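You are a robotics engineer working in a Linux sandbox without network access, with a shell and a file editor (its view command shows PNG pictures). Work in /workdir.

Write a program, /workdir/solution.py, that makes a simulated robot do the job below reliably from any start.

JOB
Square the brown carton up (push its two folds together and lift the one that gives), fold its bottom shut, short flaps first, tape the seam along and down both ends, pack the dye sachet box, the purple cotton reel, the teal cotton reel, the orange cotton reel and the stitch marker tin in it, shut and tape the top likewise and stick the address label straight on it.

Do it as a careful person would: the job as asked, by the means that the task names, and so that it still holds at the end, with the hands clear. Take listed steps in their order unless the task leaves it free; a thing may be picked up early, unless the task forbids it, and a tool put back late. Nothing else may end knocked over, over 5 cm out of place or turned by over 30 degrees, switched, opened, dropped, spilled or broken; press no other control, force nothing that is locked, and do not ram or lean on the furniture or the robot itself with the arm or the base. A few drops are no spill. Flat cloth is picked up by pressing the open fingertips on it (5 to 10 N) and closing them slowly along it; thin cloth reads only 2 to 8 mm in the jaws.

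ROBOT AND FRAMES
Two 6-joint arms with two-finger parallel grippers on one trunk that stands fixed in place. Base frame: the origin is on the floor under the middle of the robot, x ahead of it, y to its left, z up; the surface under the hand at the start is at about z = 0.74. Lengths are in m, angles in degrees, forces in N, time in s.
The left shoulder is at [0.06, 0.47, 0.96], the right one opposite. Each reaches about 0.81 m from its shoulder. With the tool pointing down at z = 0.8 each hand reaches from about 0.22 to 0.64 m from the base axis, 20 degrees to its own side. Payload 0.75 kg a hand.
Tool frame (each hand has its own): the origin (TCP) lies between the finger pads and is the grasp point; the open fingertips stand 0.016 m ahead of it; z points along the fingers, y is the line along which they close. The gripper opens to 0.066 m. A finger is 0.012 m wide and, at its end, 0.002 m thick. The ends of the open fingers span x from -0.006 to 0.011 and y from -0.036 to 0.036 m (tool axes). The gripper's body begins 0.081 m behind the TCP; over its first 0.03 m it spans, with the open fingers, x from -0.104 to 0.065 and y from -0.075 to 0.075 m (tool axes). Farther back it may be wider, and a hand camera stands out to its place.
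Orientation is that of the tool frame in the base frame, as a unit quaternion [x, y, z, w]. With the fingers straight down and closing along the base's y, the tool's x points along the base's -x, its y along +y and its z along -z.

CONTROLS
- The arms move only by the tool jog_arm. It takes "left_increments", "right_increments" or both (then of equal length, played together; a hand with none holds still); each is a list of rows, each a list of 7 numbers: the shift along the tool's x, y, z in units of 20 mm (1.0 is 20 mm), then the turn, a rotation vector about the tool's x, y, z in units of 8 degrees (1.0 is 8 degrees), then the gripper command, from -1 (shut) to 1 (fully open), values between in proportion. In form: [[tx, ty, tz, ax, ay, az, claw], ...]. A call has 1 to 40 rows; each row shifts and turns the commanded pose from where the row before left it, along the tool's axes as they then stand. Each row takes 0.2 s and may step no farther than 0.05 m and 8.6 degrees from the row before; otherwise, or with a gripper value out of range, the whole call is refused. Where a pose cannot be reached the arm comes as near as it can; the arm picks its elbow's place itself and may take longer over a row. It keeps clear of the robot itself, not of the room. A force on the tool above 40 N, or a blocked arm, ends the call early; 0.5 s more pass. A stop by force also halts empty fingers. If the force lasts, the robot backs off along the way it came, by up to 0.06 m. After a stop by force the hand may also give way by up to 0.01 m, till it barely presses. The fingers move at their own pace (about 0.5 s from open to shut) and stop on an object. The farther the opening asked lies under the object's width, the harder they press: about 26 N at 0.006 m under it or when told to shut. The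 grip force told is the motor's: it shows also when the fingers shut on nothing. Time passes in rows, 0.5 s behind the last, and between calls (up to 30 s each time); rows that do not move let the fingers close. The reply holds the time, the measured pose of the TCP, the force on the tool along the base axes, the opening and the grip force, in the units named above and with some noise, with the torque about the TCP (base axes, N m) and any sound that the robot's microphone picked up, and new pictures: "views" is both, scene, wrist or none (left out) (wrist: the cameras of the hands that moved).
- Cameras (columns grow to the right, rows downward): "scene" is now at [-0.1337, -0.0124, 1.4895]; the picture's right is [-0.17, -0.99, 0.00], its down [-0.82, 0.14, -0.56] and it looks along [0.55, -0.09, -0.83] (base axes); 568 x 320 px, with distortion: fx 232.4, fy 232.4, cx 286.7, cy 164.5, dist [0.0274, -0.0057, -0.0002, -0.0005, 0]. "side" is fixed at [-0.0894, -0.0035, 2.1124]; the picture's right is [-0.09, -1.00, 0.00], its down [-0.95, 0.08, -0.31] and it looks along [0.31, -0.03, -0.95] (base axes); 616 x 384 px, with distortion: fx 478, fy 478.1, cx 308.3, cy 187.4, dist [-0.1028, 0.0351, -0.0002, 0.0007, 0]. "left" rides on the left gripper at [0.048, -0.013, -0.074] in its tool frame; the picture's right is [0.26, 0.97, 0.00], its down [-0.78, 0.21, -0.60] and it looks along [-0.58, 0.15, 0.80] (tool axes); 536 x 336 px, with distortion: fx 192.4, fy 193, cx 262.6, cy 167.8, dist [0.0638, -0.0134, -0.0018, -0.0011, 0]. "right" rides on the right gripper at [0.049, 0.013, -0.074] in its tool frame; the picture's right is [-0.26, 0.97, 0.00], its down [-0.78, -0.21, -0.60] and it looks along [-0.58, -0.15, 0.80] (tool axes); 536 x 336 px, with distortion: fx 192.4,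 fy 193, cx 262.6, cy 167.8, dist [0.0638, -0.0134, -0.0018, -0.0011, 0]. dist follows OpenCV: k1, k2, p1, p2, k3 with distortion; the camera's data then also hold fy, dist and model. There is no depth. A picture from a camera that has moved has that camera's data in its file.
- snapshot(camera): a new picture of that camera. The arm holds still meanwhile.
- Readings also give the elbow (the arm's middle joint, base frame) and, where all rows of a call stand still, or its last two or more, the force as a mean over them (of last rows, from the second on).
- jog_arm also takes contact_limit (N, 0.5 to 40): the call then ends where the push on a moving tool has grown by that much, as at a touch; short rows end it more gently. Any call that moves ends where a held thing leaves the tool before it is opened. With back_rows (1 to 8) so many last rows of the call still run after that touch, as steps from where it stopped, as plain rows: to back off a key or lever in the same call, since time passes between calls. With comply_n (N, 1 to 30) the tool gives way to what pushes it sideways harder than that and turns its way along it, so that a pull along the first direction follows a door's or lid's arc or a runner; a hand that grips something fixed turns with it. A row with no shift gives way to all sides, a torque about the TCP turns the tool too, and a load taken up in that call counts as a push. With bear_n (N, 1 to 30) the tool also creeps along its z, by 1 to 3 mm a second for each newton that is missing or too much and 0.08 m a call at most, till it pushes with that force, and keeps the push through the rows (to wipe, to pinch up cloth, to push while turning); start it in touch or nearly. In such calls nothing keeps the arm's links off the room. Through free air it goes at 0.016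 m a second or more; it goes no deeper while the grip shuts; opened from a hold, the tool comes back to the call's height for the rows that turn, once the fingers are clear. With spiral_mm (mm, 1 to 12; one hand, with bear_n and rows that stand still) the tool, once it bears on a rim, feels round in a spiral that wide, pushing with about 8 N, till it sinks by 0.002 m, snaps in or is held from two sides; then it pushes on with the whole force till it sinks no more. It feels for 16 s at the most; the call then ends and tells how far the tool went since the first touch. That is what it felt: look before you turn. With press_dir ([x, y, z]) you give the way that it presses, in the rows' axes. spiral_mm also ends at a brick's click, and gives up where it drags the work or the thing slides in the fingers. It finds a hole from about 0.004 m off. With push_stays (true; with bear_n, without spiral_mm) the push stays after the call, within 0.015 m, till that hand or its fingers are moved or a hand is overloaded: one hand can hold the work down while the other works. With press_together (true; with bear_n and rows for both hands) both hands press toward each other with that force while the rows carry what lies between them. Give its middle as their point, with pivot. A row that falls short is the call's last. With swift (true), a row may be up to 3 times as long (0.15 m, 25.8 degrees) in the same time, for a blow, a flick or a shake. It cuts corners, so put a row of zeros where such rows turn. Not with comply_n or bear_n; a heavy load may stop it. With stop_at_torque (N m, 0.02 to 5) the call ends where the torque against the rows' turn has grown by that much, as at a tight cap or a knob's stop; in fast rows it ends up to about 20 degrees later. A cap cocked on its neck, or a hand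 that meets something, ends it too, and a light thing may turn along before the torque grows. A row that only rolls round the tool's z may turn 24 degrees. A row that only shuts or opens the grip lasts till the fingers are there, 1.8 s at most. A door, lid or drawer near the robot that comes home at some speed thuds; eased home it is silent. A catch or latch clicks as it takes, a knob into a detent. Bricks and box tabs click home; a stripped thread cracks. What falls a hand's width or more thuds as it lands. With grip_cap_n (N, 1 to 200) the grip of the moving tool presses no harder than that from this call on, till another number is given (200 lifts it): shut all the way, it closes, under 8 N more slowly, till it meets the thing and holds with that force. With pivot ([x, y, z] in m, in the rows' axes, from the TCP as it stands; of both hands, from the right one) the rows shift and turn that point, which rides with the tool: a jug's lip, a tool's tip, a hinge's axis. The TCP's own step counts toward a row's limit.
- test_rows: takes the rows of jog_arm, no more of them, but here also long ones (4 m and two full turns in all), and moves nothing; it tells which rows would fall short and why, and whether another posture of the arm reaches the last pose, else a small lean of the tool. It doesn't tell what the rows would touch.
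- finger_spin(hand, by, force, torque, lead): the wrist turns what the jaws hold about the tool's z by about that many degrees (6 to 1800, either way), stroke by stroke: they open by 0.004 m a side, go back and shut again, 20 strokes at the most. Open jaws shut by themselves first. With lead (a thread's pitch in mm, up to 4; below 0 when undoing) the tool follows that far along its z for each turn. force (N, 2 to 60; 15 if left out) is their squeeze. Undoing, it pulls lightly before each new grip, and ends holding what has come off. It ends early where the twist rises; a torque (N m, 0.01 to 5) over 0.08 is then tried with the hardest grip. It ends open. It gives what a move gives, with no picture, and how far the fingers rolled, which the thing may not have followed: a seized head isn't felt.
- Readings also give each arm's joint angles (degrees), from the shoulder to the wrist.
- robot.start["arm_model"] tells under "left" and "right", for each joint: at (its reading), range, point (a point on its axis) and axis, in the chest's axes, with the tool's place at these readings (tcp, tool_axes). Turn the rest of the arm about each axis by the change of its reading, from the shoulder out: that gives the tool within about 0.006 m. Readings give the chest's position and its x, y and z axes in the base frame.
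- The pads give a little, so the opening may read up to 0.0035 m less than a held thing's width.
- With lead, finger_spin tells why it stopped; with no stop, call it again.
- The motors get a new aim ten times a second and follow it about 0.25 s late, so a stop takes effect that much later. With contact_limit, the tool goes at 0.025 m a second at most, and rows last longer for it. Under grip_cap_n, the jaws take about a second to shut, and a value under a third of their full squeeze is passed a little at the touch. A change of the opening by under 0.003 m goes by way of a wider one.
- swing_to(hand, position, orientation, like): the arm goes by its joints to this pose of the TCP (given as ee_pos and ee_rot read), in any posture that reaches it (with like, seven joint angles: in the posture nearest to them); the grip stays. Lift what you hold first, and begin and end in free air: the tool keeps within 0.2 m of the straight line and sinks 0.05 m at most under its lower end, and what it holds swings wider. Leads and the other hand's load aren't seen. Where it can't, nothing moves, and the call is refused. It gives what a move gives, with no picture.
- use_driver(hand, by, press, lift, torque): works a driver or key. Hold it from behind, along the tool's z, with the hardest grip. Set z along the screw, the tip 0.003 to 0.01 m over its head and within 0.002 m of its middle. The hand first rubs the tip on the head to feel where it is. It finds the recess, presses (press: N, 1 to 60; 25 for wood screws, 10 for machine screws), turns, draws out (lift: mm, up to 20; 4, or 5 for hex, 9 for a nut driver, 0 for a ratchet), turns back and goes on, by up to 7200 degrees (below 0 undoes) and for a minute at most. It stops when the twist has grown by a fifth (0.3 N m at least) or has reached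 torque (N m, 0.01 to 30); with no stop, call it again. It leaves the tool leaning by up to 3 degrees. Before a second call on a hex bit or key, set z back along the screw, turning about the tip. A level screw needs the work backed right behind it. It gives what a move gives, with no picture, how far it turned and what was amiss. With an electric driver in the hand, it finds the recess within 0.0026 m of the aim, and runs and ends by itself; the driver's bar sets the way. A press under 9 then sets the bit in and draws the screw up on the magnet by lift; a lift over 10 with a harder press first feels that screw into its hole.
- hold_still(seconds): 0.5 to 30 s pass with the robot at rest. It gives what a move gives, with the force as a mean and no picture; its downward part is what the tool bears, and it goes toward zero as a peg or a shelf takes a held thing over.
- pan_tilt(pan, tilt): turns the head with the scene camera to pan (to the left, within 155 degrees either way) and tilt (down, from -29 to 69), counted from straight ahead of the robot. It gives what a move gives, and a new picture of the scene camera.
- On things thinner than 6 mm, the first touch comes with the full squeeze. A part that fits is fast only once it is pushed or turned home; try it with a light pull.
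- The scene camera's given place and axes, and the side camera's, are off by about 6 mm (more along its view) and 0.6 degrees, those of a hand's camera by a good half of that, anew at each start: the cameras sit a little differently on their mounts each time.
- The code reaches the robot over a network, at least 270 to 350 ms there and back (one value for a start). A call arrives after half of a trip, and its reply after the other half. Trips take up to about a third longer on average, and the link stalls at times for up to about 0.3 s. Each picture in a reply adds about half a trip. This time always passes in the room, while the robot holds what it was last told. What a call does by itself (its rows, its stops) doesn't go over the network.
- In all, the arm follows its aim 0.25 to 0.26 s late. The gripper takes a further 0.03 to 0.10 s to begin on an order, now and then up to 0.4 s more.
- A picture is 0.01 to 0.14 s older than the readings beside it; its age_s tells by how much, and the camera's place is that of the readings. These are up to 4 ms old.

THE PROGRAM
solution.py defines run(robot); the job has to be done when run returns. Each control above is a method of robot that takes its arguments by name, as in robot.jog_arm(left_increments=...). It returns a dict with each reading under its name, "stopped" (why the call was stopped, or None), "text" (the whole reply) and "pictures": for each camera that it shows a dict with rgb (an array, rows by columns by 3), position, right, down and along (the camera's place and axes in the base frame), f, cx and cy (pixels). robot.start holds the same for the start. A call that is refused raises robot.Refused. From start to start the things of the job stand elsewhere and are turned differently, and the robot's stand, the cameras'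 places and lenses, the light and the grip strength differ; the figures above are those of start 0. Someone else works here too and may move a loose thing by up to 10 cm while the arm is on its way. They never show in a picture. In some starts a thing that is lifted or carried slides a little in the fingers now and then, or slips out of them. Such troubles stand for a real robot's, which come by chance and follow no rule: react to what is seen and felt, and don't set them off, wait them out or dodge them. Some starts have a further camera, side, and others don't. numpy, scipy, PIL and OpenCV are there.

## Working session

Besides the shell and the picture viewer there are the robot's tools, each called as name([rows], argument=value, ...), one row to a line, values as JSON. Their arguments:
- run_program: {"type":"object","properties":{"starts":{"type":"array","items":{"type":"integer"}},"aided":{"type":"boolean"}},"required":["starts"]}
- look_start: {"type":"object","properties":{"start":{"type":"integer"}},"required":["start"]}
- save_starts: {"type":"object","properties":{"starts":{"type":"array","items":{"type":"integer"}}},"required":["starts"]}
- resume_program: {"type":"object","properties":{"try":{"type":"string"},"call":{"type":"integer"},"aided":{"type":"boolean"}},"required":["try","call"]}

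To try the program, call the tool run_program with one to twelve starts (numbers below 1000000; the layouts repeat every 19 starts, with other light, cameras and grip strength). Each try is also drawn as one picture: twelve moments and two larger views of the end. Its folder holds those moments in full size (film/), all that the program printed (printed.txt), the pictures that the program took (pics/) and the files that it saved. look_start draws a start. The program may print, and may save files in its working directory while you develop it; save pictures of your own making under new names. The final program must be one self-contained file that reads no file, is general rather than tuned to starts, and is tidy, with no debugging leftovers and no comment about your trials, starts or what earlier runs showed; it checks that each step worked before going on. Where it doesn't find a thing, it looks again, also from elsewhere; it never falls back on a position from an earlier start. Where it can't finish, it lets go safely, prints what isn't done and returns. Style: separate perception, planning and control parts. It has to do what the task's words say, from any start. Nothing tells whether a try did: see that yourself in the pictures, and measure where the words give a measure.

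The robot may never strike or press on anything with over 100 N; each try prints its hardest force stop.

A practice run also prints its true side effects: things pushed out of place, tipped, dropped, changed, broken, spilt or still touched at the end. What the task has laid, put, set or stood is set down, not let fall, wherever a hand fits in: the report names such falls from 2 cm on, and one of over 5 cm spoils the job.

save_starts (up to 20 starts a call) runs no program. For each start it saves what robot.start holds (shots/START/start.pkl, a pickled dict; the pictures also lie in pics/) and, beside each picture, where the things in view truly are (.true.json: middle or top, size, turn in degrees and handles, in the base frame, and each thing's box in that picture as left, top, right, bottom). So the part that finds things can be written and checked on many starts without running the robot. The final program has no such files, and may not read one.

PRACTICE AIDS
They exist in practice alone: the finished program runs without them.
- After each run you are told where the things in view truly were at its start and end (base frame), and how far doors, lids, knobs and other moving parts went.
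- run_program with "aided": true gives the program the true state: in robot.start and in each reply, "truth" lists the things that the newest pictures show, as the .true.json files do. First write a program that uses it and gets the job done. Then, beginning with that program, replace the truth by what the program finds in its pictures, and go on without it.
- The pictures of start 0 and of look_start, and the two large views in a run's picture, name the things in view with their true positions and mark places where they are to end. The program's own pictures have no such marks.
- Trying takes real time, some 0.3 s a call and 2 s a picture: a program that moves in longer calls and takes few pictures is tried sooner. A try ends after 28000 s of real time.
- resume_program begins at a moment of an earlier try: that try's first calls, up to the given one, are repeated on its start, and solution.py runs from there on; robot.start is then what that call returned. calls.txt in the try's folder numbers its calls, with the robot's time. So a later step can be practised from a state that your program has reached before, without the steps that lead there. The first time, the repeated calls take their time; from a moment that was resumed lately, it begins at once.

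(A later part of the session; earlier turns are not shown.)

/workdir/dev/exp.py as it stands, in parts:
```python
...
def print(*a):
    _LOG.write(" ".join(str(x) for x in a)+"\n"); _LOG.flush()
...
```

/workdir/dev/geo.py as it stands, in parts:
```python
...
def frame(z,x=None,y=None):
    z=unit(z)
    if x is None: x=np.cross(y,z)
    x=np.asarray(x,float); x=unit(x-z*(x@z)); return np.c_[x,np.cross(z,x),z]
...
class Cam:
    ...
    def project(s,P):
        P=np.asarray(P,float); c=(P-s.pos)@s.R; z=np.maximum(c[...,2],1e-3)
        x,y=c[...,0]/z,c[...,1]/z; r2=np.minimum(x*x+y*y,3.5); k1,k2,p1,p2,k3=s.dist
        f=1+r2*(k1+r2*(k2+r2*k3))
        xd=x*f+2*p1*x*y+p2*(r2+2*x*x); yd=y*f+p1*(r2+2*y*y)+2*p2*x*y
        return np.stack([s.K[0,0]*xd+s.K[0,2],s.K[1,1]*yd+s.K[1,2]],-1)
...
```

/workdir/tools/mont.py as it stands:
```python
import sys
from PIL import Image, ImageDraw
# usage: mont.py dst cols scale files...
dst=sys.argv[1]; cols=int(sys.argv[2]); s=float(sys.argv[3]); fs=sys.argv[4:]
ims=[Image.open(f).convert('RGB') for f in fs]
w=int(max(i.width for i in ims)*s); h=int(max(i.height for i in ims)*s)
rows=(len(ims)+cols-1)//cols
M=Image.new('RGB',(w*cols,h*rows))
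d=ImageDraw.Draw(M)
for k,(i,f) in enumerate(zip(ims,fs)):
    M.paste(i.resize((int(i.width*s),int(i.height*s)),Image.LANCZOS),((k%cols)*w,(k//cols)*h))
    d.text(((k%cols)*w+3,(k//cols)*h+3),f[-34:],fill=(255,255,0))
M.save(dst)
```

View /workdir/view/a.png

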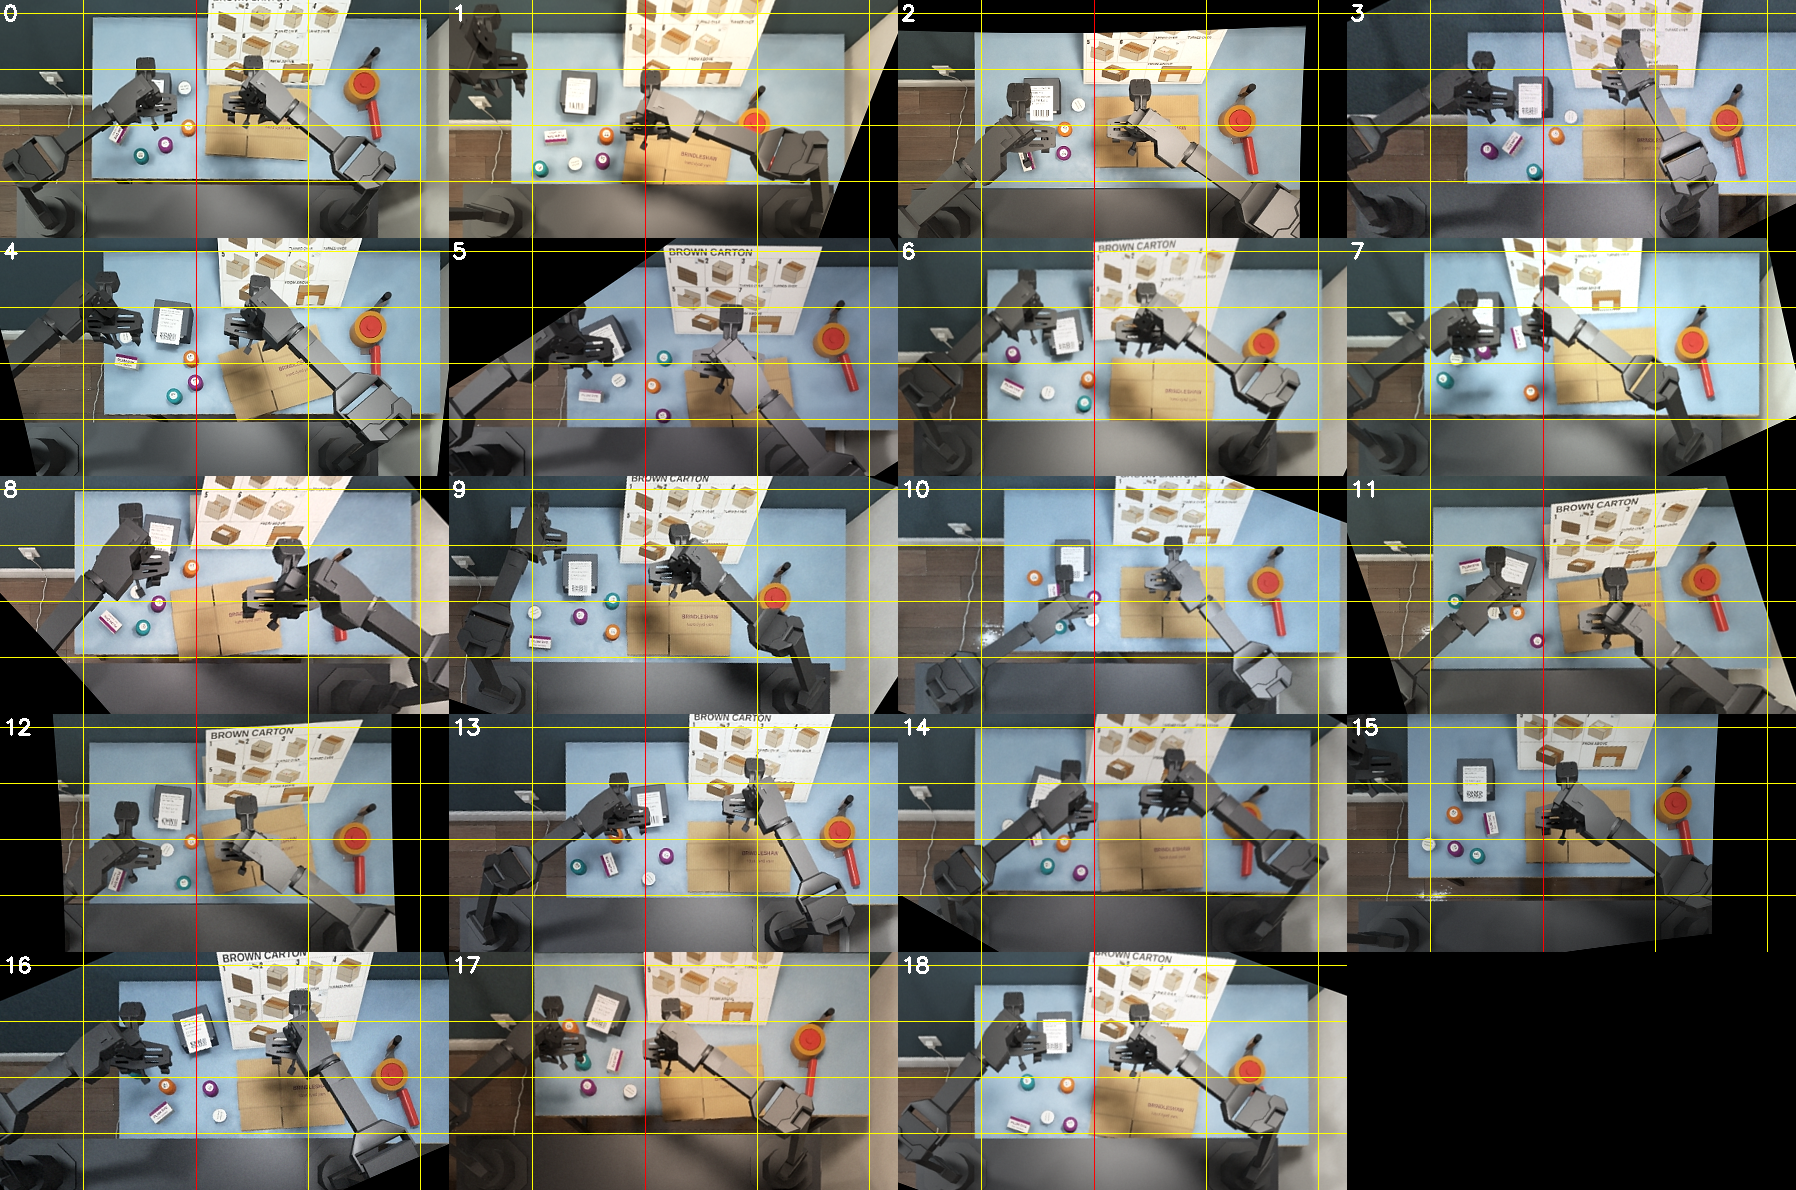

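```bash
cd /workdir && cat > tools/col.py <<'E'
import json,glob,pickle,numpy as np
exec(open('/workdir/dev/geo.py').read())
sizes={}
for s in range(19):
    T={}
    for f in glob.glob(f'/workdir/shots/{s}/pics/*.true.json'):
        for t in json.load(open(f))['things']: T[t['name']]=t
    for n,t in T.items():
        if 'size' in t: sizes.setdefault(n,set()).add((tuple(t['size']),tuple(t.get('foot_top_z',()))))
    d=pickle.load(open(f'/workdir/shots/{s}/start.pkl','rb')); p=d['pictures']['scene']; C=Cam(p)
    def at(P):
        u=C.project(P).round().astype(int); return p['rgb'][u[1]-1:u[1]+2,u[0]-1:u[0]+2].reshape(-1,3).mean(0).round().astype(int)
    i=T['brown carton inside']['top']
    f=p['rgb'].astype(float); m=(f[...,2]-f[...,0]>20)&(f.mean(-1)>110)
    print(s,C.pos.round(2),round(p['f']),d['head pan, tilt'],'table',np.median(f[m],0),'card',at([i[0]+0.03,i[1],0.745]),'white',np.percentile(f[f.min(-1)>170],50,axis=0) if (f.min(-1)>170).any() else None, 'lwrist f',round(d['pictures']['left']['f']))
for n,v in sizes.items(): print(n,v)
print([t for f in glob.glob('/workdir/shots/6/pics/*.true.json') for t in json.load(open(f))['things'] if 'leaf' in t['name']])
E
python3 tools/col.py; python3 tools/mont.py view/a.png 3 1 shots/{1,5,8,10,13,14,17,18,9}/pics/000_scene.png
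```

```text
0 [-0.13 -0.01  1.49] 232 [-9.6, 56.0] table [163. 188. 204.] card [199 169 121] white [201. 205. 210.] lwrist f 192
1 [-0.15  0.03  1.48] 234 [26.6, 64.5] table [183. 202. 207.] card [215 187 132] white [202. 215. 217.] lwrist f 192
2 [-0.13 -0.01  1.49] 221 [-9.5, 53.2] table [105.5 143.5 134.5] card [188 133  81] white [225. 198. 178.] lwrist f 192
3 [-0.14  0.01  1.48] 270 [6.0, 63.7] table [185. 210. 226.] card [215 183 134] white [203. 221. 232.] lwrist f 192
4 [-0.12 -0.01  1.5 ] 196 [-4.9, 47.8] table [121. 146. 158.] card [157 133  94] white [219. 232. 236.] lwrist f 192
5 [-0.15 -0.03  1.48] 238 [-26.9, 67.6] table [146. 170. 190.] card [130 104  74] white [188. 193. 197.] lwrist f 192
6 [-0.13 -0.    1.49] 221 [-1.5, 54.1] table [181. 202. 208.] card [210 179 123] white [203. 205. 197.] lwrist f 192
7 [-0.13  0.02  1.49] 264 [18.2, 54.0] table [168. 189. 190.] card [232 195 130] white [194. 206. 204.] lwrist f 192
8 [-0.13 -0.    1.49] 245 [-0.7, 54.5] table [171. 197. 217.] card [193 161 120] white [200. 216. 227.] lwrist f 192
9 [-0.14  0.03  1.49] 210 [24.3, 57.4] table [174. 187. 198.] card [132 103  70] white [198. 205. 211.] lwrist f 192
10 [-0.14  0.01  1.49] 262 [4.7, 59.4] table [146. 165. 177.] card [131 106  74] white [204. 200. 196.] lwrist f 192
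11 [-0.14 -0.02  1.49] 238 [-15.2, 56.1] table [134. 153. 163.] card [159 128  86] white [205. 201. 192.] lwrist f 192
12 [-0.13  0.    1.5 ] 257 [2.4, 50.7] table [170. 192. 205.] card [192 154 108] white [196. 207. 216.] lwrist f 192
13 [-0.13 -0.    1.49] 209 [-1.4, 54.4] table [169. 196. 217.] card [197 169 126] white [200. 209. 215.] lwrist f 192
14 [-0.14  0.    1.49] 253 [0.5, 58.3] table [157.5 193.  220. ] card [170 148 109] white [197. 219. 241.] lwrist f 192
15 [-0.13  0.    1.49] 246 [2.1, 53.4] table [144. 167. 185.] card [179 149 110] white [185. 185. 181.] lwrist f 192
16 [-0.13 -0.03  1.5 ] 208 [-19.1, 45.9] table [151. 183. 211.] card [155 131  98] white [191. 201. 204.] lwrist f 192
17 [-0.13 -0.01  1.49] 266 [-9.1, 53.1] table [140.5 163.  164.5] card [231 191 130] white [214. 203. 193.] lwrist f 192
18 [-0.14  0.03  1.48] 243 [22.2, 61.7] table [189. 213. 227.] card [175 145 102] white [204. 222. 232.] lwrist f 192
brown carton {((0.22, 0.101, 0.004), (0.74, 0.743))}
dye sachet box {((0.075, 0.04, 0.03), (0.74, 0.77))}
brown carton inside {((0.208, 0.138), ())}
purple cotton reel {((0.049, 0.049, 0.042), (0.74, 0.782))}
teal cotton reel {((0.049, 0.049, 0.042), (0.74, 0.782))}
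orange cotton reel {((0.049, 0.049, 0.042), (0.74, 0.782))}
stitch marker tin {((0.049, 0.049, 0.026), (0.74, 0.766))}
address label {((0.076, 0.114, 0.0), (0.814, 0.816))}
label feeder {((0.12, 0.118, 0.075), (0.74, 0.815))}
leaflet {((0.42, 0.193, 0.265), (0.74, 1.005))}
[{'name': 'leaflet', 'centre': [0.601, -0.2, 0.873], 'size': [0.42, 0.193, 0.265], 'yaw': -86.0, 'tilt': 0, 'foot_top_z': [0.74, 1.005], 'box': [270, 31, 416, 155]}, {'name': 'leaflet', 'centre': [0.601, -0.2, 0.873], 'size': [0.42, 0.193, 0.265], 'yaw': -86.0, 'tilt': 0, 'foot_top_z': [0.74, 1.005], 'box': [276, 73, 381, 151]}, {'name': 'leaflet', 'centre': [0.601, -0.2, 0.873], 'size': [0.42, 0.193, 0.265], 'yaw': -86.0, 'tilt': 0, 'foot_top_z': [0.74, 1.005], 'box': [146, 136, 415, 340]}, {'name': 'leaflet', 'centre': [0.601, -0.2, 0.873], 'size': [0.42, 0.193, 0.265], 'yaw': -86.0, 'tilt': 0, 'foot_top_z': [0.74, 1.005], 'box': [-22, 77, 112, 233]}]
```

View /workdir/view/a.png

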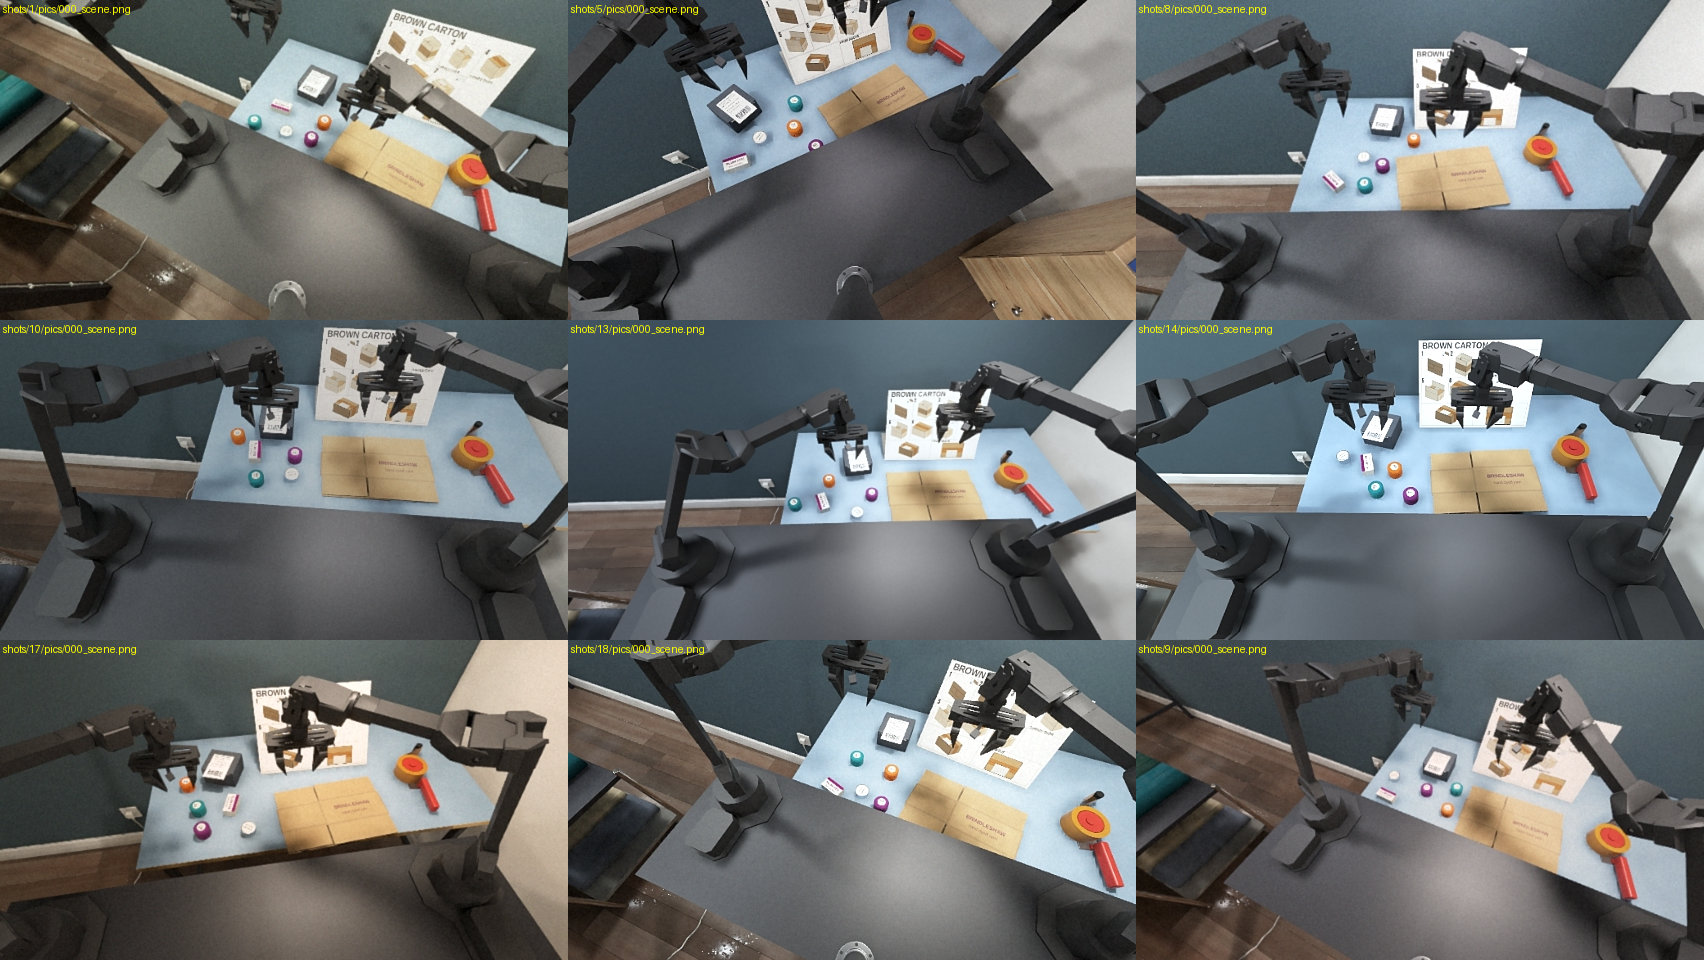

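```bash
cd /workdir && df -h . | tail -1; du -sh runs; ls runs | tail -3; R=$(ls -d runs/039*); ls $R; ls $R/pics | head -8; head -c 600 $R/calls.txt; echo; cat $R/pics/$(ls $R/pics | grep json | head -1); echo; grep -h "TEXT\|STOP" runs/*/log.txt | sed 's/[0-9.]\+/N/g' | cut -c1-220 | sort | uniq -c | sort -rn | head -20; python3 -c "import sys,numpy,scipy,cv2;print(sys.version,numpy.__version__,scipy.__version__,cv2.__version__)"
```

```text
/dev/vda        252G  2.3G   79G   3% /
766M	runs
042_start15
042_start2
043_start15
calls.txt
film
film.png
log.pkl
log.txt
pics
printed.txt
solution.py
096_side.json
096_side.png
098_right.json
098_right.png
101_right.json
101_right.png
102_right.json
102_right.png
1 1.3 s pan_tilt
2 1.8 s snapshot
3 5.6 s jog_arm
4 7.6 s jog_arm
5 9.5 s jog_arm
6 11.1 s jog_arm
7 13.1 s jog_arm
8 14.9 s jog_arm
9 17.3 s jog_arm
10 19.5 s jog_arm
11 21.7 s jog_arm
12 24.5 s jog_arm
13 27.1 s jog_arm
14 29.9 s jog_arm
15 32.6 s jog_arm
16 35.2 s jog_arm
17 37.8 s jog_arm
18 39.8 s jog_arm
19 40.3 s snapshot
20 40.8 s snapshot
21 43.6 s jog_arm
22 45.4 s jog_arm
23 47.6 s jog_arm
24 50.6 s jog_arm
25 54.8 s jog_arm
26 57.4 s jog_arm
27 59.2 s jog_arm
28 61.0 s jog_arm
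29 61.5 s snapshot
30 62.7 s swing_to
31 63.8 s swing_to
32 67.3 s jog_arm
33 71.1 s jog_arm
34 74.2 s jog
{"position": [0.1106, 0.0732, 1.7753], "right": [0.1483, -0.9889, 0.0], "down": [-0.9509, -0.1426, -0.2746], "along": [0.2716, 0.0407, -0.9616], "f": 469.1, "cx": 308.3, "cy": 187.4, "fy": 469.2, "dist": [-0.1028, 0.0351, -0.0002, 0.0007, 0], "model": "radial", "age_s": 0.036}
      8   TEXT heard: rip
      4   TEXT heard: snap
      3   TEXT right hand out of reach, approached as far as the arm can: row N (row N: joint N at its end (N is at the shoulder); short by N m and N degrees)
      3   TEXT heard: rip, rip
      3   STOP stopped in row N (right hand): the force on the tool passed its limit at N N (the readings are from after the stop); the commanded pose is now the measured one
      2   STOP stopped in row N (right hand): the arm was blocked (hand on something outside); the commanded pose is now the measured one
      1   TEXT stopped in row N (right hand): the force on the tool changed by as much as was asked; the commanded pose now lies on the row's line, as far along as the tool got
      1   TEXT stopped in row N (left hand): the force on the tool changed by as much as was asked; the commanded pose now lies on the row's line, as far along as the tool got
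      1   TEXT right hand out of reach, approached as far as the arm can: row N (row N: the arm is stretched; short by N m and N degrees)
      1   STOP stopped in row N (right hand): the force on the tool changed by as much as was asked; the commanded pose now lies on the row's line, as far along as the tool got
      1   STOP stopped in row N (left hand): the force on the tool passed its limit at N N (the readings are from after the stop); the commanded pose is now the measured one
      1   STOP stopped in row N (left hand): the force on the tool changed by as much as was asked; the commanded pose now lies on the row's line, as far along as the tool got
3.13.15 (main, Aug  5 2026, 12:25:43) [GCC 15.3.0] 2.3.5 1.16.1 4.12.0
```

```bash
cd /workdir && python3 - <<'E'
import pickle,glob,numpy as np
for r in('020','028'):
    L=pickle.load(open(glob.glob(f'runs/{r}*')[0]+'/log.pkl','rb'))
    T={}
    for e in L[-2:]:
        for t in e['r'].get('truth',[]): T[t['name']]=t
    for n,t in T.items():
        if 'carton' in n: print(r,n[12:],{k:v for k,v in t.items() if k not in('name','box','moves','shut_open','handles')})
E
python3 tools/last.py 019 1 20 scene | cut -c1-200 | head -70
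```

```text
020  {'centre': [0.309, -0.04, 0.866], 'size': [0.22, 0.101, 0.004], 'yaw': -90.0, 'tilt': 90, 'foot_top_z': [0.816, 0.917]}
020  inside {'top': [0.386, -0.041, 0.911], 'size': [0.208, 0.138], 'yaw': -90.0}
020  left wall {'centre': [0.387, 0.067, 0.866], 'axis': [0.0, 0.0, 1.0], 'pivot': [0.461, 0.061, 0.866], 'now': 87.1}
020  right wall {'centre': [0.385, -0.157, 0.866], 'axis': [0.0, 0.0, 1.0], 'pivot': [0.31, -0.15, 0.866], 'now': 87.1}
020  left bottom flap {'centre': [0.387, 0.067, 0.951], 'axis': [1.0, -0.06, 0.0], 'pivot': [0.387, 0.067, 0.913], 'now': 0.0}
020  right bottom flap {'centre': [0.385, -0.156, 0.951], 'axis': [-1.0, 0.06, 0.0], 'pivot': [0.385, -0.156, 0.913], 'now': -0.0}
020  left top flap {'centre': [0.387, 0.067, 0.782], 'axis': [-1.0, 0.06, 0.0], 'pivot': [0.387, 0.067, 0.82], 'now': 0.0}
020  right top flap {'centre': [0.385, -0.156, 0.782], 'axis': [1.0, -0.06, 0.0], 'pivot': [0.385, -0.156, 0.82], 'now': -0.0}
020  back wall {'centre': [0.462, -0.049, 0.866], 'axis': [0.0, 0.0, 1.0], 'pivot': [0.46, -0.159, 0.866], 'now': 92.9}
020  back bottom flap {'centre': [0.462, -0.049, 0.955], 'axis': [-0.01, -1.0, 0.0], 'pivot': [0.462, -0.049, 0.917], 'now': 0.0}
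028  {'centre': [0.319, -0.123, 0.866], 'size': [0.22, 0.101, 0.004], 'yaw': -32.0, 'tilt': 90, 'foot_top_z': [0.816, 0.917]}
028  inside {'top': [0.36, -0.058, 0.911], 'size': [0.208, 0.138], 'yaw': -32.0}
028  left bottom flap {'centre': [0.298, -0.021, 0.904], 'axis': [0.57, 0.82, 0.0], 'pivot': [0.268, 0.0, 0.913], 'now': 104.3}
028  left wall {'centre': [0.268, 0.0, 0.866], 'axis': [0.0, 0.0, 1.0], 'pivot': [0.312, 0.06, 0.866], 'now': 87.3}
028  front bottom flap {'centre': [0.339, -0.091, 0.917], 'axis': [-0.85, 0.53, 0.0], 'pivot': [0.319, -0.123, 0.917], 'now': 90.7}
028  back bottom flap {'centre': [0.386, -0.029, 0.917], 'axis': [0.85, -0.53, 0.0], 'pivot': [0.406, 0.004, 0.917], 'now': 90.7}
028  back wall {'centre': [0.406, 0.004, 0.866], 'axis': [0.0, 0.0, 1.0], 'pivot': [0.498, -0.056, 0.866], 'now': 92.7}
028  left top flap {'centre': [0.268, 0.0, 0.781], 'axis': [-0.57, -0.82, 0.0], 'pivot': [0.268, 0.0, 0.82], 'now': 0.0}
028  right bottom flap {'centre': [0.427, -0.098, 0.904], 'axis': [-0.57, -0.82, 0.0], 'pivot': [0.457, -0.119, 0.913], 'now': 104.4}
/workdir/runs/019_start15
3  t=5.6 l at [0.4421 0.0885 0.8137] e [ 0.1 -1.2 -1.9] r [ 0.6 -0.3 -0.1] F [-6.8, 6.1, 1.7] o 0.0659 g 0.1
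3  t=5.6 r at [ 0.4391 -0.329   0.8138] e [-2.9  0.7 -1.8] r [ 0.6  0.4 -0.3] F [-3.3, -1.2, 1.8] o 0.0659 g 0.0
4  t=7.6 l at [0.441  0.0906 0.7578] e [-1.   0.9  0.2] r [ 0.4 -0.1 -0.3] F [-2.8, 3.5, 10.3] o 0.0653 g 0.1
4  t=7.6 r at [ 0.4403 -0.3274  0.7592] e [-1.7  2.3  1.6] r [ 1.   0.2 -0.3] F [-6.5, -3.7, 13.9] o 0.0651 g 0.0
5  t=9.5 l at [0.4498 0.0825 0.7577] e [7.8 7.8 0.1] r [ 0.4 -0.3  1.1] F [-8.3, 9.4, 6.1] o 0.0659 g 0.1
5  t=9.5 r at [ 0.4417 -0.3122  0.7641] e [-0.3  2.5 -2. ] r [ 0.7  0.3 -0.1] F [1.1, 0.2, -4.1] o 0.0659 g 0.1
6  t=11.1 l at [0.4446 0.0761 0.7577] e [2.6 1.4 0.1] r [ 0.6 -0.3  0.7] F [-2.4, 12.7, 6.0] o 0.0659 g 0.1
6  t=11.1 r at [ 0.4408 -0.3059  0.7652] e [-1.2  8.8 -0.9] r [ 0.8  0.6 -0.7] F [3.3, -7.9, -5.3] o 0.0659 g 0.0
    push ang 2.0 [('', [0.437, -0.038, 0.742], 0), ('left wall', [0.436, -0.003, 0.748], None), ('back wall', [0.442, -0.188, 0.751], None)]
7  t=13.1 l at [0.443  0.0741 0.7578] e [ 1.  -0.6  0.2] r [ 0.6 -0.3  0.6] F [-2.9, 11.1, 5.6] o 0.0659 g 0.0
7  t=13.1 r at [ 0.4405 -0.3056  0.7865] e [-1.5  6.8 -2.1] r [ 0.7  0.6 -1.2] F [2.2, -8.7, -7.7] o 0.0659 g 0.0
    lift ang 2.2 [('', [0.436, -0.04, 0.748], 3), ('left wall', [0.434, -0.004, 0.753], None), ('back wall', [0.441, -0.189, 0.766], None)]
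8  t=14.9 l at [0.4422 0.0739 0.7578] e [ 0.2 -0.8  0.2] r [ 0.6 -0.2  0.7] F [-7.2, 20.3, 5.9] o 0.0659 g 0.1
8  t=14.9 r at [ 0.4392 -0.3043  0.7872] e [-2.8  8.1 -1.4] r [ 0.7  0.9 -1.4] F [2.1, -11.0, -5.8] o 0.0659 g 0.1
    16 ang 10.1 [('', [0.435, -0.04, 0.742], 0), ('left wall', [0.433, -0.004, 0.759], None), ('back wall', [0.44, -0.188, 0.772], None)]
9  t=17.3 l at [0.4422 0.0737 0.7578] e [ 0.2 -1.   0.2] r [ 0.7 -0.1  0.6] F [-1.7, 11.5, 6.0] o 0.0659 g 0.0
9  t=17.3 r at [ 0.4394 -0.3006  0.8111] e [-2.6  5.  -2.8] r [ 0.6  1.2 -1.5] F [6.5, -9.6, -4.6] o 0.0659 g 0.1
    20 ang 13.8 [('', [0.435, -0.041, 0.746], 2), ('left wall', [0.433, -0.002, 0.766], None), ('back wall', [0.44, -0.184, 0.792], None)]
10  t=19.5 l at [0.4425 0.0758 0.7582] e [ 0.5 -0.3  1.7] r [ 0.5 -0.3  0.5] F [7.2, 0.4, 3.7] o 0.0656 g 0.0
10  t=19.5 r at [ 0.4386 -0.2831  0.8451] e [-3.4  5.9 -2.4] r [ 0.6  1.  -0.3] F [0.1, -4.6, -4.0] o 0.0659 g 0.1
    35 ang 34.7 [('', [0.435, -0.041, 0.742], 0), ('left wall', [0.433, 0.008, 0.789], None), ('back wall', [0.439, -0.165, 0.831], None)]
11  t=21.7 l at [0.4429 0.0795 0.7583] e [0.9 1.3 3.9] r [ 0.5 -0.3  0.2] F [1.2, 5.2, 6.6] o 0.0651 g 0.0
11  t=21.7 r at [ 0.4397 -0.2608  0.8722] e [-2.3  3.8 -2.1] r [0.5 0.7 0. ] F [2.7, -2.2, -3.7] o 0.0659 g 0.2
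    50 ang 49.9 [('', [0.434, -0.04, 0.744], 1), ('left wall', [0.433, 0.022, 0.805], None), ('back wall', [0.437, -0.139, 0.86], None)]
12  t=24.5 l at [0.4407 0.0839 0.7706] e [-1.3  4.9 -9.5] r [ 1.   0.6 -0. ] F [6.8, -0.9, -6.6] o 0.0659 g 0.0
12  t=24.5 r at [ 0.4428 -0.2285  0.8936] e [ 0.8 -0.   4.1] r [ 1.2 -0.  -0.4] F [-6.2, -5.8, 5.2] o 0.0659 g 0.1
    a ang 70.6 [('', [0.435, -0.04, 0.752], 5), ('left wall', [0.432, 0.039, 0.834], None), ('back wall', [0.439, -0.103, 0.892], None)]
13  t=27.1 l at [0.443  0.0637 0.8384] e [ 1.   4.  -3.9] r [ 0.6 -0.1  0.2] F [0.6, 1.6, 2.8] o 0.0659 g 0.0
13  t=27.1 r at [ 0.4422 -0.2126  0.8973] e [0.2 0.3 4.3] r [ 0.9 -0.6 -0. ] F [1.3, -2.5, 7.7] o 0.0659 g 0.0
    b ang 100.3 [('', [0.437, -0.051, 0.79], 26), ('left wall', [0.435, 0.028, 0.913], None), ('back wall', [0.438, -0.093, 0.938], None)]
14  t=29.9 l at [0.4419 0.0219 0.8904] e [-0.1  0.  -2.6] r [ 0.4 -0.3 -0.1] F [-5.2, 6.1, 5.6] o 0.0659 g 0.1
14  t=29.9 r at [ 0.4387 -0.1782  0.898 ] e [-3.3  1.7  1.6] r [0.6 0.4 0.5] F [-5.4, -2.9, 4.0] o 0.0659 g 0.0
    c ang 134.3 [('', [0.436, -0.073, 0.818], 44), ('left wall', [0.434, 0.007, 0.971], None), ('back wall', [0.436, -0.075, 0.971], None)]
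15  t=32.6 l at [0.4363 0.0628 0.8236] e [ -5.7  -0.2 -11.7] r [ 0.9  0.8 -0.8] F [7.0, -4.5, -9.7] o 0.0659 g 0.0
15  t=32.6 r at [ 0.4401 -0.1669  0.8953] e [-1.9  2.3 -2.7] r [0.5 0.8 0.3] F [-0.2, -0.9, -5.5] o 0.0659 g 0.0
    d ang 118.0 [('', [0.435, -0.056, 0.782], 22), ('left wall', [0.43, 0.056, 0.899], None), ('back wall', [0.434, -0.041, 0.935], None)]
16  t=35.2 l at [0.4442 0.0761 0.7744] e [ 2.2 -4.9 10.3] r [-0.8  0.9  1. ] F [-8.3, 6.4, 17.5] o 0.0659 g 0.1
16  t=35.2 r at [ 0.4404 -0.1603  0.8955] e [-1.6  0.3 -3.6] r [ 0.3  0.6 -0.3] F [1.5, -0.8, -5.6] o 0.0659 g 0.1
    e ang 102.1 [('', [0.438, -0.058, 0.742], 0), ('left wall', [0.434, 0.069, 0.817], None), ('back wall', [0.437, -0.027, 0.892], None)]
17  t=37.8 l at [0.4443 0.0759 0.7686] e [  2.3 -22.1  30. ] r [-2.8  0.4  0.7] F [-6.4, -3.7, 32.3] o 0.0659 g 0.0
17  t=37.8 r at [ 0.4401 -0.2012  0.9059] e [-1.9 -0.7 -4.4] r [0.3 0.9 0.1] F [9.9, 4.2, -4.9] o 0.0659 g 0.0
    f ang 84.9 [('', [0.438, -0.058, 0.742], 0), ('left wall', [0.435, 0.047, 0.819], None), ('back wall', [0.439, -0.071, 0.895], None)]
18  t=39.8 l at [0.441  0.1304 0.851 ] e [-1.   2.4 -7.6] r [ 0.6  0.6 -0.1] F [8.7, -5.2, -5.9] o 0.0659 g 0.1
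18  t=39.8 r at [ 0.4404 -0.2508  0.9575] e [-1.6 -0.3 -2.8] r [ 0.5  0.6 -0.3] F [1.6, 0.8, -5.7] o 0.0659 g 0.1
     CARTON ([0.438, -0.058, 0.742], -88.0, 0) [0.394, -0.06, 0.818] back B=0 | back wall=102 | left B=0 | left T=0 | left wall=78 | right B=-0 | right T=-0 | right wall=78
```

```bash
mkdir -p /workdir/dev/src && cd /workdir/dev/src && cat > 1_geometry.py <<'E'
"""Erect a flat carton, tape its bottom, pack it, tape its top and label it.

Lengths are in metres, angles in degrees and forces in newtons. A pose is a 4 x 4 matrix,
in the base frame unless its name says otherwise. The file has five parts: geometry,
perception, planning, control, and the steps of the job.
"""
import itertools
from dataclasses import dataclass, field, replace
from functools import cached_property

import cv2
import numpy as np
from scipy.optimize import least_squares
from scipy.spatial.transform import Rotation


class Failure(Exception):
    """Something did not work out; the message says what."""


class Unreachable(Failure):
    """An arm cannot take a pose."""


class Stopped(Failure):
    """The robot ended a move early."""


# ======================================================================================
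# Geometry
# ======================================================================================

X, Y, Z = np.eye(3)


def sin(degrees):
    return np.sin(np.radians(degrees))


def cos(degrees):
    return np.cos(np.radians(degrees))


def wrap(degrees, period=360):
    return (degrees + period / 2) % period - period / 2


def length(vector):
    return np.linalg.norm(vector, axis=-1)


def unit(vector):
    return np.asarray(vector, float) / length(vector)


def shift(x=0.0, y=0.0, z=0.0):
    pose = np.eye(4)
    pose[:3, 3] = x, y, z
    return pose


def spin(vector):
    """The turn by a rotation vector."""
    pose = np.eye(4)
    pose[:3, :3] = cv2.Rodrigues(np.radians(np.asarray(vector, float)))[0]
    return pose


def turn(axis, degrees):
    return spin(unit(axis) * degrees)


def twist(pose):
    """The rotation vector of a pose."""
    return np.degrees(Rotation.from_matrix(pose[:3, :3]).as_rotvec())


def inverse(pose):
    result = np.eye(4)
    result[:3, :3] = pose[:3, :3].T
    result[:3, 3] = -pose[:3, :3].T @ pose[:3, 3]
    return result


def apply(pose, points):
    return np.asarray(points, float) @ pose[:3, :3].T + pose[:3, 3]


def origin(pose):
    return pose[:3, 3]


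def heading(pose):
    """The direction of a pose's x axis, seen from above."""
    return np.degrees(np.arctan2(pose[1, 0], pose[0, 0]))


def placed(x, y, z, yaw=0.0):
    return shift(x, y, z) @ turn(Z, yaw)


def aimed(point, z_axis, x_towards):
    """The pose at a point with the given z axis, its x axis as near to x_towards as may be."""
    z_axis = unit(z_axis)
    x_axis = unit(x_towards - z_axis * (z_axis @ x_towards))
    pose = shift(*point)
    pose[:3, :3] = np.column_stack([x_axis, np.cross(z_axis, x_axis), z_axis])
    return pose


def blend(first, second, share):
    pose = first @ spin(share * twist(inverse(first) @ second))
    pose[:3, 3] = origin(first) + share * (origin(second) - origin(first))
    return pose


def apart(first, second):
    """Distance and angle between two poses."""
    return length(origin(second) - origin(first)), length(twist(inverse(first) @ second))


def grid(*axes):
    return np.array(list(itertools.product(*axes)), float)


# ---- The robot -----------------------------------------------------------------------

SIDES = ("left", "right")
OUTWARD = {"left": 1.0, "right": -1.0}
SHOULDER = {side: np.array([0.06, 0.47 * OUTWARD[side], 0.96]) for side in SIDES}
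UPPER_ARM, FOREARM, WRIST_TO_TCP = np.hypot(0.3, 0.06), 0.3, 0.2
ELBOW_KINK = np.degrees(np.arctan2(0.06, 0.3))
JOINT_RANGE = np.array([[-170, -100, 28, -170, 8, -171], [170, 66, 174, 170, 122, 171]], float)
FLANGE_TO_TOOL = aimed((WRIST_TO_TCP, 0, 0), X, -Z)
FULL_OPENING = 0.066
FINGERTIP = 0.016
CAMERA_PLACE = {side: np.array([0.0485, -0.013 * OUTWARD[side], -0.074]) for side in SIDES}
CAMERA_AXIS = {side: unit([-0.58, 0.15 * OUTWARD[side], 0.8]) for side in SIDES}


def chain(side, joints):
    """The TCP's pose, the six joint axes and a point on each of them."""
    sense = -OUTWARD[side]
    base = shift(*SHOULDER[side]) @ spin(Z * sense * joints[0])
    elbow = origin(base @ spin(Y * (joints[1] + ELBOW_KINK)) @ shift(z=UPPER_ARM))
    forearm = base @ spin(Y * (joints[1] + joints[2] - 90))
    forearm[:3, 3] = wrist = elbow + FOREARM * forearm[:3, 0]
    rolled = forearm @ spin(X * sense * joints[3])
    bent = rolled @ spin(Y * joints[4])
    axes = [sense * Z, base[:3, 1], base[:3, 1], sense * forearm[:3, 0], rolled[:3, 1], sense * bent[:3, 0]]
    points = [SHOULDER[side], SHOULDER[side], elbow, wrist, wrist, wrist]
    return bent @ spin(X * sense * joints[5]) @ FLANGE_TO_TOOL, np.array(axes), np.array(points)


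def tool_pose(side, joints):
    return chain(side, joints)[0]


def joints_for(side, pose):
    """The joint angles for a TCP pose, elbow up and wrist bent down, regardless of their range."""
    sense = -OUTWARD[side]
    wrist = origin(pose) - WRIST_TO_TCP * pose[:3, 2] - SHOULDER[side]
    span = min(length(wrist), UPPER_ARM + FOREARM - 1e-6)
    at_shoulder = np.arccos(np.clip((UPPER_ARM**2 + span**2 - FOREARM**2) / (2 * UPPER_ARM * span), -1, 1))
    at_elbow = np.arccos((UPPER_ARM**2 + FOREARM**2 - span**2) / (2 * UPPER_ARM * FOREARM))
    bearing = np.degrees(np.arctan2(wrist[1], wrist[0]))
    lift = np.degrees(np.arctan2(length(wrist[:2]), wrist[2]) - at_shoulder) - ELBOW_KINK
    elbow = 180 - np.degrees(at_elbow) + ELBOW_KINK
    rest = (spin(Z * bearing) @ spin(Y * (lift + elbow - 90))).T[:3, :3] @ pose[:3, :3] @ FLANGE_TO_TOOL[:3, :3].T
    roll, bend, last = np.degrees([np.arctan2(rest[1, 0], -rest[2, 0]), np.arccos(np.clip(rest[0, 0], -1, 1)),
                                   np.arctan2(rest[0, 1], rest[0, 2])])
    return np.array([sense * bearing, lift, elbow, sense * roll, bend, sense * last])


def joint_margin(joints):
    """Degrees left to the nearest end of a joint's range; negative beyond it."""
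    return min(np.min(joints - JOINT_RANGE[0]), np.min(JOINT_RANGE[1] - joints))


def hand_points(opening=FULL_OPENING):
    """Points on the outside of a gripper, in its tool frame."""
    half = opening / 2
    return np.vstack([
        grid((-0.006, 0.011), (-half - 0.003, half + 0.003), (FINGERTIP,)),
        grid((-0.016, 0.018), (-half - 0.017, half + 0.017), (-0.017,)),
        grid((-0.028, 0.028), (-half - 0.035, half + 0.035), (-0.05,)),
        grid((-0.018, 0.018), (-0.075, 0.075), (-0.081, -0.1)),
        grid((-0.03, 0.03), (-0.035, 0.035), (-0.081, -0.14, -0.2)),
        grid((-0.104, -0.065), (-0.022, 0.022), (-0.1, -0.145)),
        grid((0.065,), (-0.02, 0.02), (-0.074, -0.095)),
    ])


def fingertips(point, pointing, x_towards):
    """The TCP pose that has the middle between the fingertips at a point."""
    return aimed(point, pointing, x_towards) @ shift(z=-FINGERTIP)


# ---- The things of the job -----------------------------------------------------------

TABLE = 0.74

CARD = 0.003
HALF_LENGTH, HALF_WIDTH = 0.113, 0.078
WALL, FLAP = 0.101, 0.076
FLAT_SKEW = 2.0

LABEL_HEIGHT = 0.815
LABEL_SIZE = (0.114, 0.076)
E
cat > 4_control.py <<'E'


# ======================================================================================
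# Control
# ======================================================================================

# The joints are soft: degrees by which they give way under the arm's own weight, under
# friction, and for each newton metre that the tool exerts.
SAG = np.array([0.0, 1.68, 1.8, 5.9, 1.14, 0.0])
FRICTION = np.array([0.16, 0.21, 0.17, 0.17, 0.14, 0.12])
LOAD_FRICTION = np.array([0.0, 0.97, 0.71, 0.0, 1.3, 0.0])
SOFTNESS = np.array([0.74, 0.2, 0.2, 0.7, 0.3, 4.0])

ROW_SHIFT, ROW_TURN, CALL_ROWS = 0.02, 8.0, 40
LONGEST_ROW = (0.048, 8.3)


def lever(axes, points, place, force):
    """The torque about each joint of a force at a place."""
    return np.sum(np.cross(place - points, force) * axes, axis=1)


class Hand:
    """One arm: where it is meant to be, and the command that brings its soft joints there."""

    def __init__(self, side):
        self.side = side
        self.offsets = np.zeros(6)
        self.goal = None
        self.joints = None
        self.commanded = None
        self.sense = np.zeros(6)
        self.trim = np.zeros(6)
        self.load = None

    def yield_of(self, joints, goal):
        """Degrees by which each joint stays behind its command, and its band of friction."""
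        pose, axes, points = chain(self.side, joints)
        weight = (1.155 * lever(axes, points, points[2], -Z) * (np.arange(6) < 2)
                  + 0.064 * lever(axes, points, points[3], -Z)
                  + lever(axes, points, points[3] + 0.1 * pose[:3, 2], -Z))
        torque = lever(axes, points, apply(pose, goal.contact), goal.push)
        if self.load is not None:
            torque += lever(axes, points, apply(pose, self.load.centre), self.load.weight * Z)
        return SOFTNESS * torque - SAG * weight, FRICTION + LOAD_FRICTION * np.abs(weight)

    def command(self, goal):
        """Makes a goal the present one and returns the pose to command for it."""
        joints = joints_for(self.side, goal.pose)
        self.sense = np.clip(self.sense + 5 * (joints - self.joints), -1, 1)
        self.goal, self.joints = goal, joints
        behind, friction = self.yield_of(joints, goal)
        return tool_pose(self.side, joints - self.offsets + behind + self.sense * friction + self.trim)


class Arms:
    """Moves both arms along paths of goals, given in true base coordinates."""

    def __init__(self, robot):
        self.robot = robot
        self.reading = robot.start
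        self.hands = {side: Hand(side) for side in SIDES}
        self.sounds = []
        for side, hand in self.hands.items():
            hand.goal = Goal(self.pose(side), opening=FULL_OPENING)
            self._adopt_reading(side)

    # ---- Readings

    def read_pose(self, side):
        pose = shift(*self.reading[f"{side}_ee_pos"])
        pose[:3, :3] = Rotation.from_quat(self.reading[f"{side}_ee_rot"]).as_matrix()
        return pose

    def pose(self, side):
        """Where the TCP truly is."""
        return tool_pose(side, joints_for(side, self.read_pose(side)) + self.hands[side].offsets)

    def goal(self, side):
        return self.hands[side].goal

    def opening(self, side):
        return self.reading[f"{side}_opening"]

    def torque(self, side):
        return np.array(self.reading[f"{side}_wrist_torque"])

    def snapshot(self, camera):
        """A new picture, and the joint readings of the arm that carries its camera."""
        reply = self.robot.snapshot(camera=camera)
        joints = joints_for(camera, self.read_pose(camera)) if camera in SIDES else None
        return reply["pictures"][camera], joints

    # ---- Moves

    def turn_head(self, pan, tilt):
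        self._call(self.robot.pan_tilt, pan=pan, tilt=tilt)

    def wait(self, seconds):
        self._call(self.robot.hold_still, seconds=seconds)

    def swing(self, side, pose):
        """Lets the robot find its own way through free air to a pose."""
        hand = self.hands[side]
        hand.joints, hand.sense, hand.trim = joints_for(side, pose), np.zeros(6), np.zeros(6)
        target = hand.command(Goal(pose, opening=hand.goal.opening))
        self._call(self.robot.swing_to, hand=side, position=origin(target).tolist(),
                   orientation=Rotation.from_matrix(target[:3, :3]).as_quat().tolist(),
                   like=np.insert(hand.joints, 2, 0.0).tolist())
        hand.commanded = target

    def move(self, pace=BRISK, **paths):
        """Moves one hand or both in straight lines through the given goals or poses."""
        self._play(straight_rows({side: self.goal(side) for side in paths}, paths, pace))

    def travel(self, floor=SAFE_HEIGHT, **poses):
        """Moves one hand or both by their joints, no lower than floor on the way."""
        for side in poses:
            self.hands[side].trim = np.zeros(6)
        self._play({side: joint_rows(side, self.goal(side), pose, floor, self.hands[side].load)
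                    for side, pose in poses.items()})

    def grip(self, rows=4, **openings):
        self._play({side: [replace(self.goal(side), opening=opening)] * rows for side, opening in openings.items()})

    def settle(self, *sides, within=0.0012):
        """Trims the commands of hands in free air until they read as being at their goals."""
        for _ in range(3):
            off = [side for side in sides if apart(self.pose(side), self.goal(side).pose)[0] > within]
            if not off:
                return
            for side in off:
                hand = self.hands[side]
                error = np.clip(hand.joints - joints_for(side, self.pose(side)), -1.5, 1.5)
                hand.trim += error
                hand.sense = np.where(np.abs(error) > 0.05, np.sign(error), hand.sense)
            self._play({side: [self.goal(side)] * 2 for side in off})

    def _adopt_reading(self, side):
        """Takes the pose that a hand reads as its goal and command."""
        hand = self.hands[side]
        hand.goal = Goal(self.pose(side), opening=hand.goal.opening)
        hand.joints, hand.commanded = joints_for(side, hand.goal.pose), self.read_pose(side)
        hand.sense, hand.trim = np.zeros(6), np.zeros(6)

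    def _call(self, control, **arguments):
        try:
            self.reading = control(**arguments)
        except self.robot.Refused as refusal:
            raise Unreachable(f"the robot refused a move ({refusal})") from refusal
        for line in self.reading["text"].splitlines():
            if line.startswith("heard:"):
                self.sounds += [sound.strip() for sound in line[len("heard:"):].split(",")]

    def _play(self, rows):
        """Plays one goal per row for each hand, split further where the robot's limits ask for it."""
        for side, goals in rows.items():
            check_path(side, [goal.pose for goal in goals], self.hands[side].joints)
        increments = {side: [] for side in rows}
        for index in range(max(map(len, rows.values()))):
            goals = {side: path[min(index, len(path) - 1)] for side, path in rows.items()}
            spans = {side: (self.hands[side].commanded, self.hands[side].command(goal)) for side, goal in goals.items()}
            parts = int(max(np.max(np.divide(apart(*span), LONGEST_ROW)) for span in spans.values())) + 1
            for side, (start, end) in spans.items():
                stops = [blend(start, end, part / parts) for part in range(parts + 1)]
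                for step in (inverse(a) @ b for a, b in itertools.pairwise(stops)):
                    claw = np.clip(2 * goals[side].opening / FULL_OPENING - 1, -1, 1)
                    increments[side].append([*origin(step) / ROW_SHIFT, *twist(step) / ROW_TURN, claw])
                self.hands[side].commanded = end
        for first in range(0, len(increments[next(iter(rows))]), CALL_ROWS):
            self._call(self.robot.jog_arm, **{f"{side}_increments": np.array(table[first:first + CALL_ROWS]).tolist()
                                              for side, table in increments.items()})
            if self.reading["stopped"] or "out of reach" in self.reading["text"]:
                self._recover()

    def _recover(self):
        """After a move that ended early, makes both hands stay where they are."""
        reason = self.reading["stopped"] or "a pose was out of reach"
        for side in SIDES:
            self._adopt_reading(side)
        for side in SIDES:
            try:
                self.swing(side, self.goal(side).pose)
            except Unreachable:
                self._adopt_reading(side)
        raise Stopped(reason)
E
cat > 3_planning.py <<'E'


# ======================================================================================
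# Planning
# ======================================================================================

# The longest step and the largest turn of one row.
BRISK, STEADY, GENTLE = (0.035, 7.0), (0.015, 5.0), (0.006, 3.0)
SAFE_HEIGHT = 0.95
DOWN = aimed((0, 0, 0), -Z, -X)
HOME = {side: shift(0.3, 0.58 * OUTWARD[side], 1.06) @ DOWN for side in SIDES}


@dataclass(frozen=True)
class Goal:
    """A TCP pose, the force to exert there at a point of the tool frame, and the opening.

    An opening of None keeps the one before.
    """
    pose: np.ndarray
    push: np.ndarray = field(default_factory=lambda: np.zeros(3))
    contact: np.ndarray = field(default_factory=lambda: np.zeros(3))
    opening: float | None = None


@dataclass(frozen=True)
class Load:
    """A held thing: its weight, and its centre and outline in the tool frame."""
    weight: float
    centre: np.ndarray
    points: np.ndarray


# ---- Paths ---------------------------------------------------------------------------

def path_margin(side, poses):
    """The least joint margin along a path; negative also where a joint would have to wrap round."""
    joints = np.array([joints_for(side, pose) for pose in poses])
    if len(joints) > 1 and np.abs(np.diff(joints, axis=0)).max() > 180:
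        return -180.0
    return min(joint_margin(row) for row in joints)


def check_path(side, poses, start_joints):
    """Raises unless the arm can follow the poses; it may come back from beyond its range."""
    allowed = min(0.0, joint_margin(start_joints) - 1)
    if path_margin(side, poses) < allowed or np.abs(joints_for(side, poses[0]) - start_joints).max() > 180:
        raise Unreachable(f"the {side} arm cannot reach {np.round(origin(poses[-1]), 2)}")


def straight_rows(starts, paths, pace):
    """One goal per row along straight lines; the hands pass their goals together."""
    paths = {side: path if isinstance(path, list) else [path] for side, path in paths.items()}
    rows = {side: [] for side in paths}
    now = dict(starts)
    for index in range(max(map(len, paths.values()))):
        ends = {}
        for side, path in paths.items():
            end = path[min(index, len(path) - 1)]
            end = end if isinstance(end, Goal) else Goal(end)
            ends[side] = replace(end, opening=now[side].opening) if end.opening is None else end
        count = int(max(max(*np.divide(apart(now[side].pose, end.pose), pace), length(end.push - now[side].push) / 3)
                        for side, end in ends.items())) + 1
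        for side, end in ends.items():
            start = now[side]
            rows[side] += [replace(end, pose=blend(start.pose, end.pose, share),
                                   push=start.push + share * (end.push - start.push),
                                   contact=end.contact if end.push.any() else start.contact)
                           for share in np.arange(1, count + 1) / count]
        now = ends
    return rows


def joint_rows(side, start, pose, floor, load=None):
    """One goal per row with all joints turning evenly, lifted where the hand would dip under floor."""
    outline = hand_points() if load is None else np.vstack([hand_points(), load.points])
    first, last = joints_for(side, start.pose), joints_for(side, pose)
    floor = min(floor, *(apply(end, outline)[:, 2].min() for end in (start.pose, pose)))
    probes = [tool_pose(side, first + share * (last - first)) for share in np.linspace(0, 1, 9)]
    count = int(sum(np.max(np.divide(apart(a, b), BRISK)) for a, b in itertools.pairwise(probes))) + 1
    rows = []
    for share in np.arange(1, count + 1) / count:
        step = tool_pose(side, first + share * (last - first))
        raised = shift(z=max(0.0, floor - apply(step, outline)[:, 2].min())) @ step
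        if share == 1:
            step = pose
        elif joint_margin(joints_for(side, raised)) > 0:
            step = raised
        rows.append(Goal(step, opening=start.opening))
    return rows


def viewpoint(side, eye, target, roll):
    """The TCP pose with the hand's camera at eye, looking at target, rolled about that line."""
    sight = aimed(eye, np.asarray(target) - eye, X + 0.01 * Y) @ turn(Z, roll)
    return sight @ inverse(aimed(CAMERA_PLACE[side], CAMERA_AXIS[side], -X))
E
```

```text
(no output)
```

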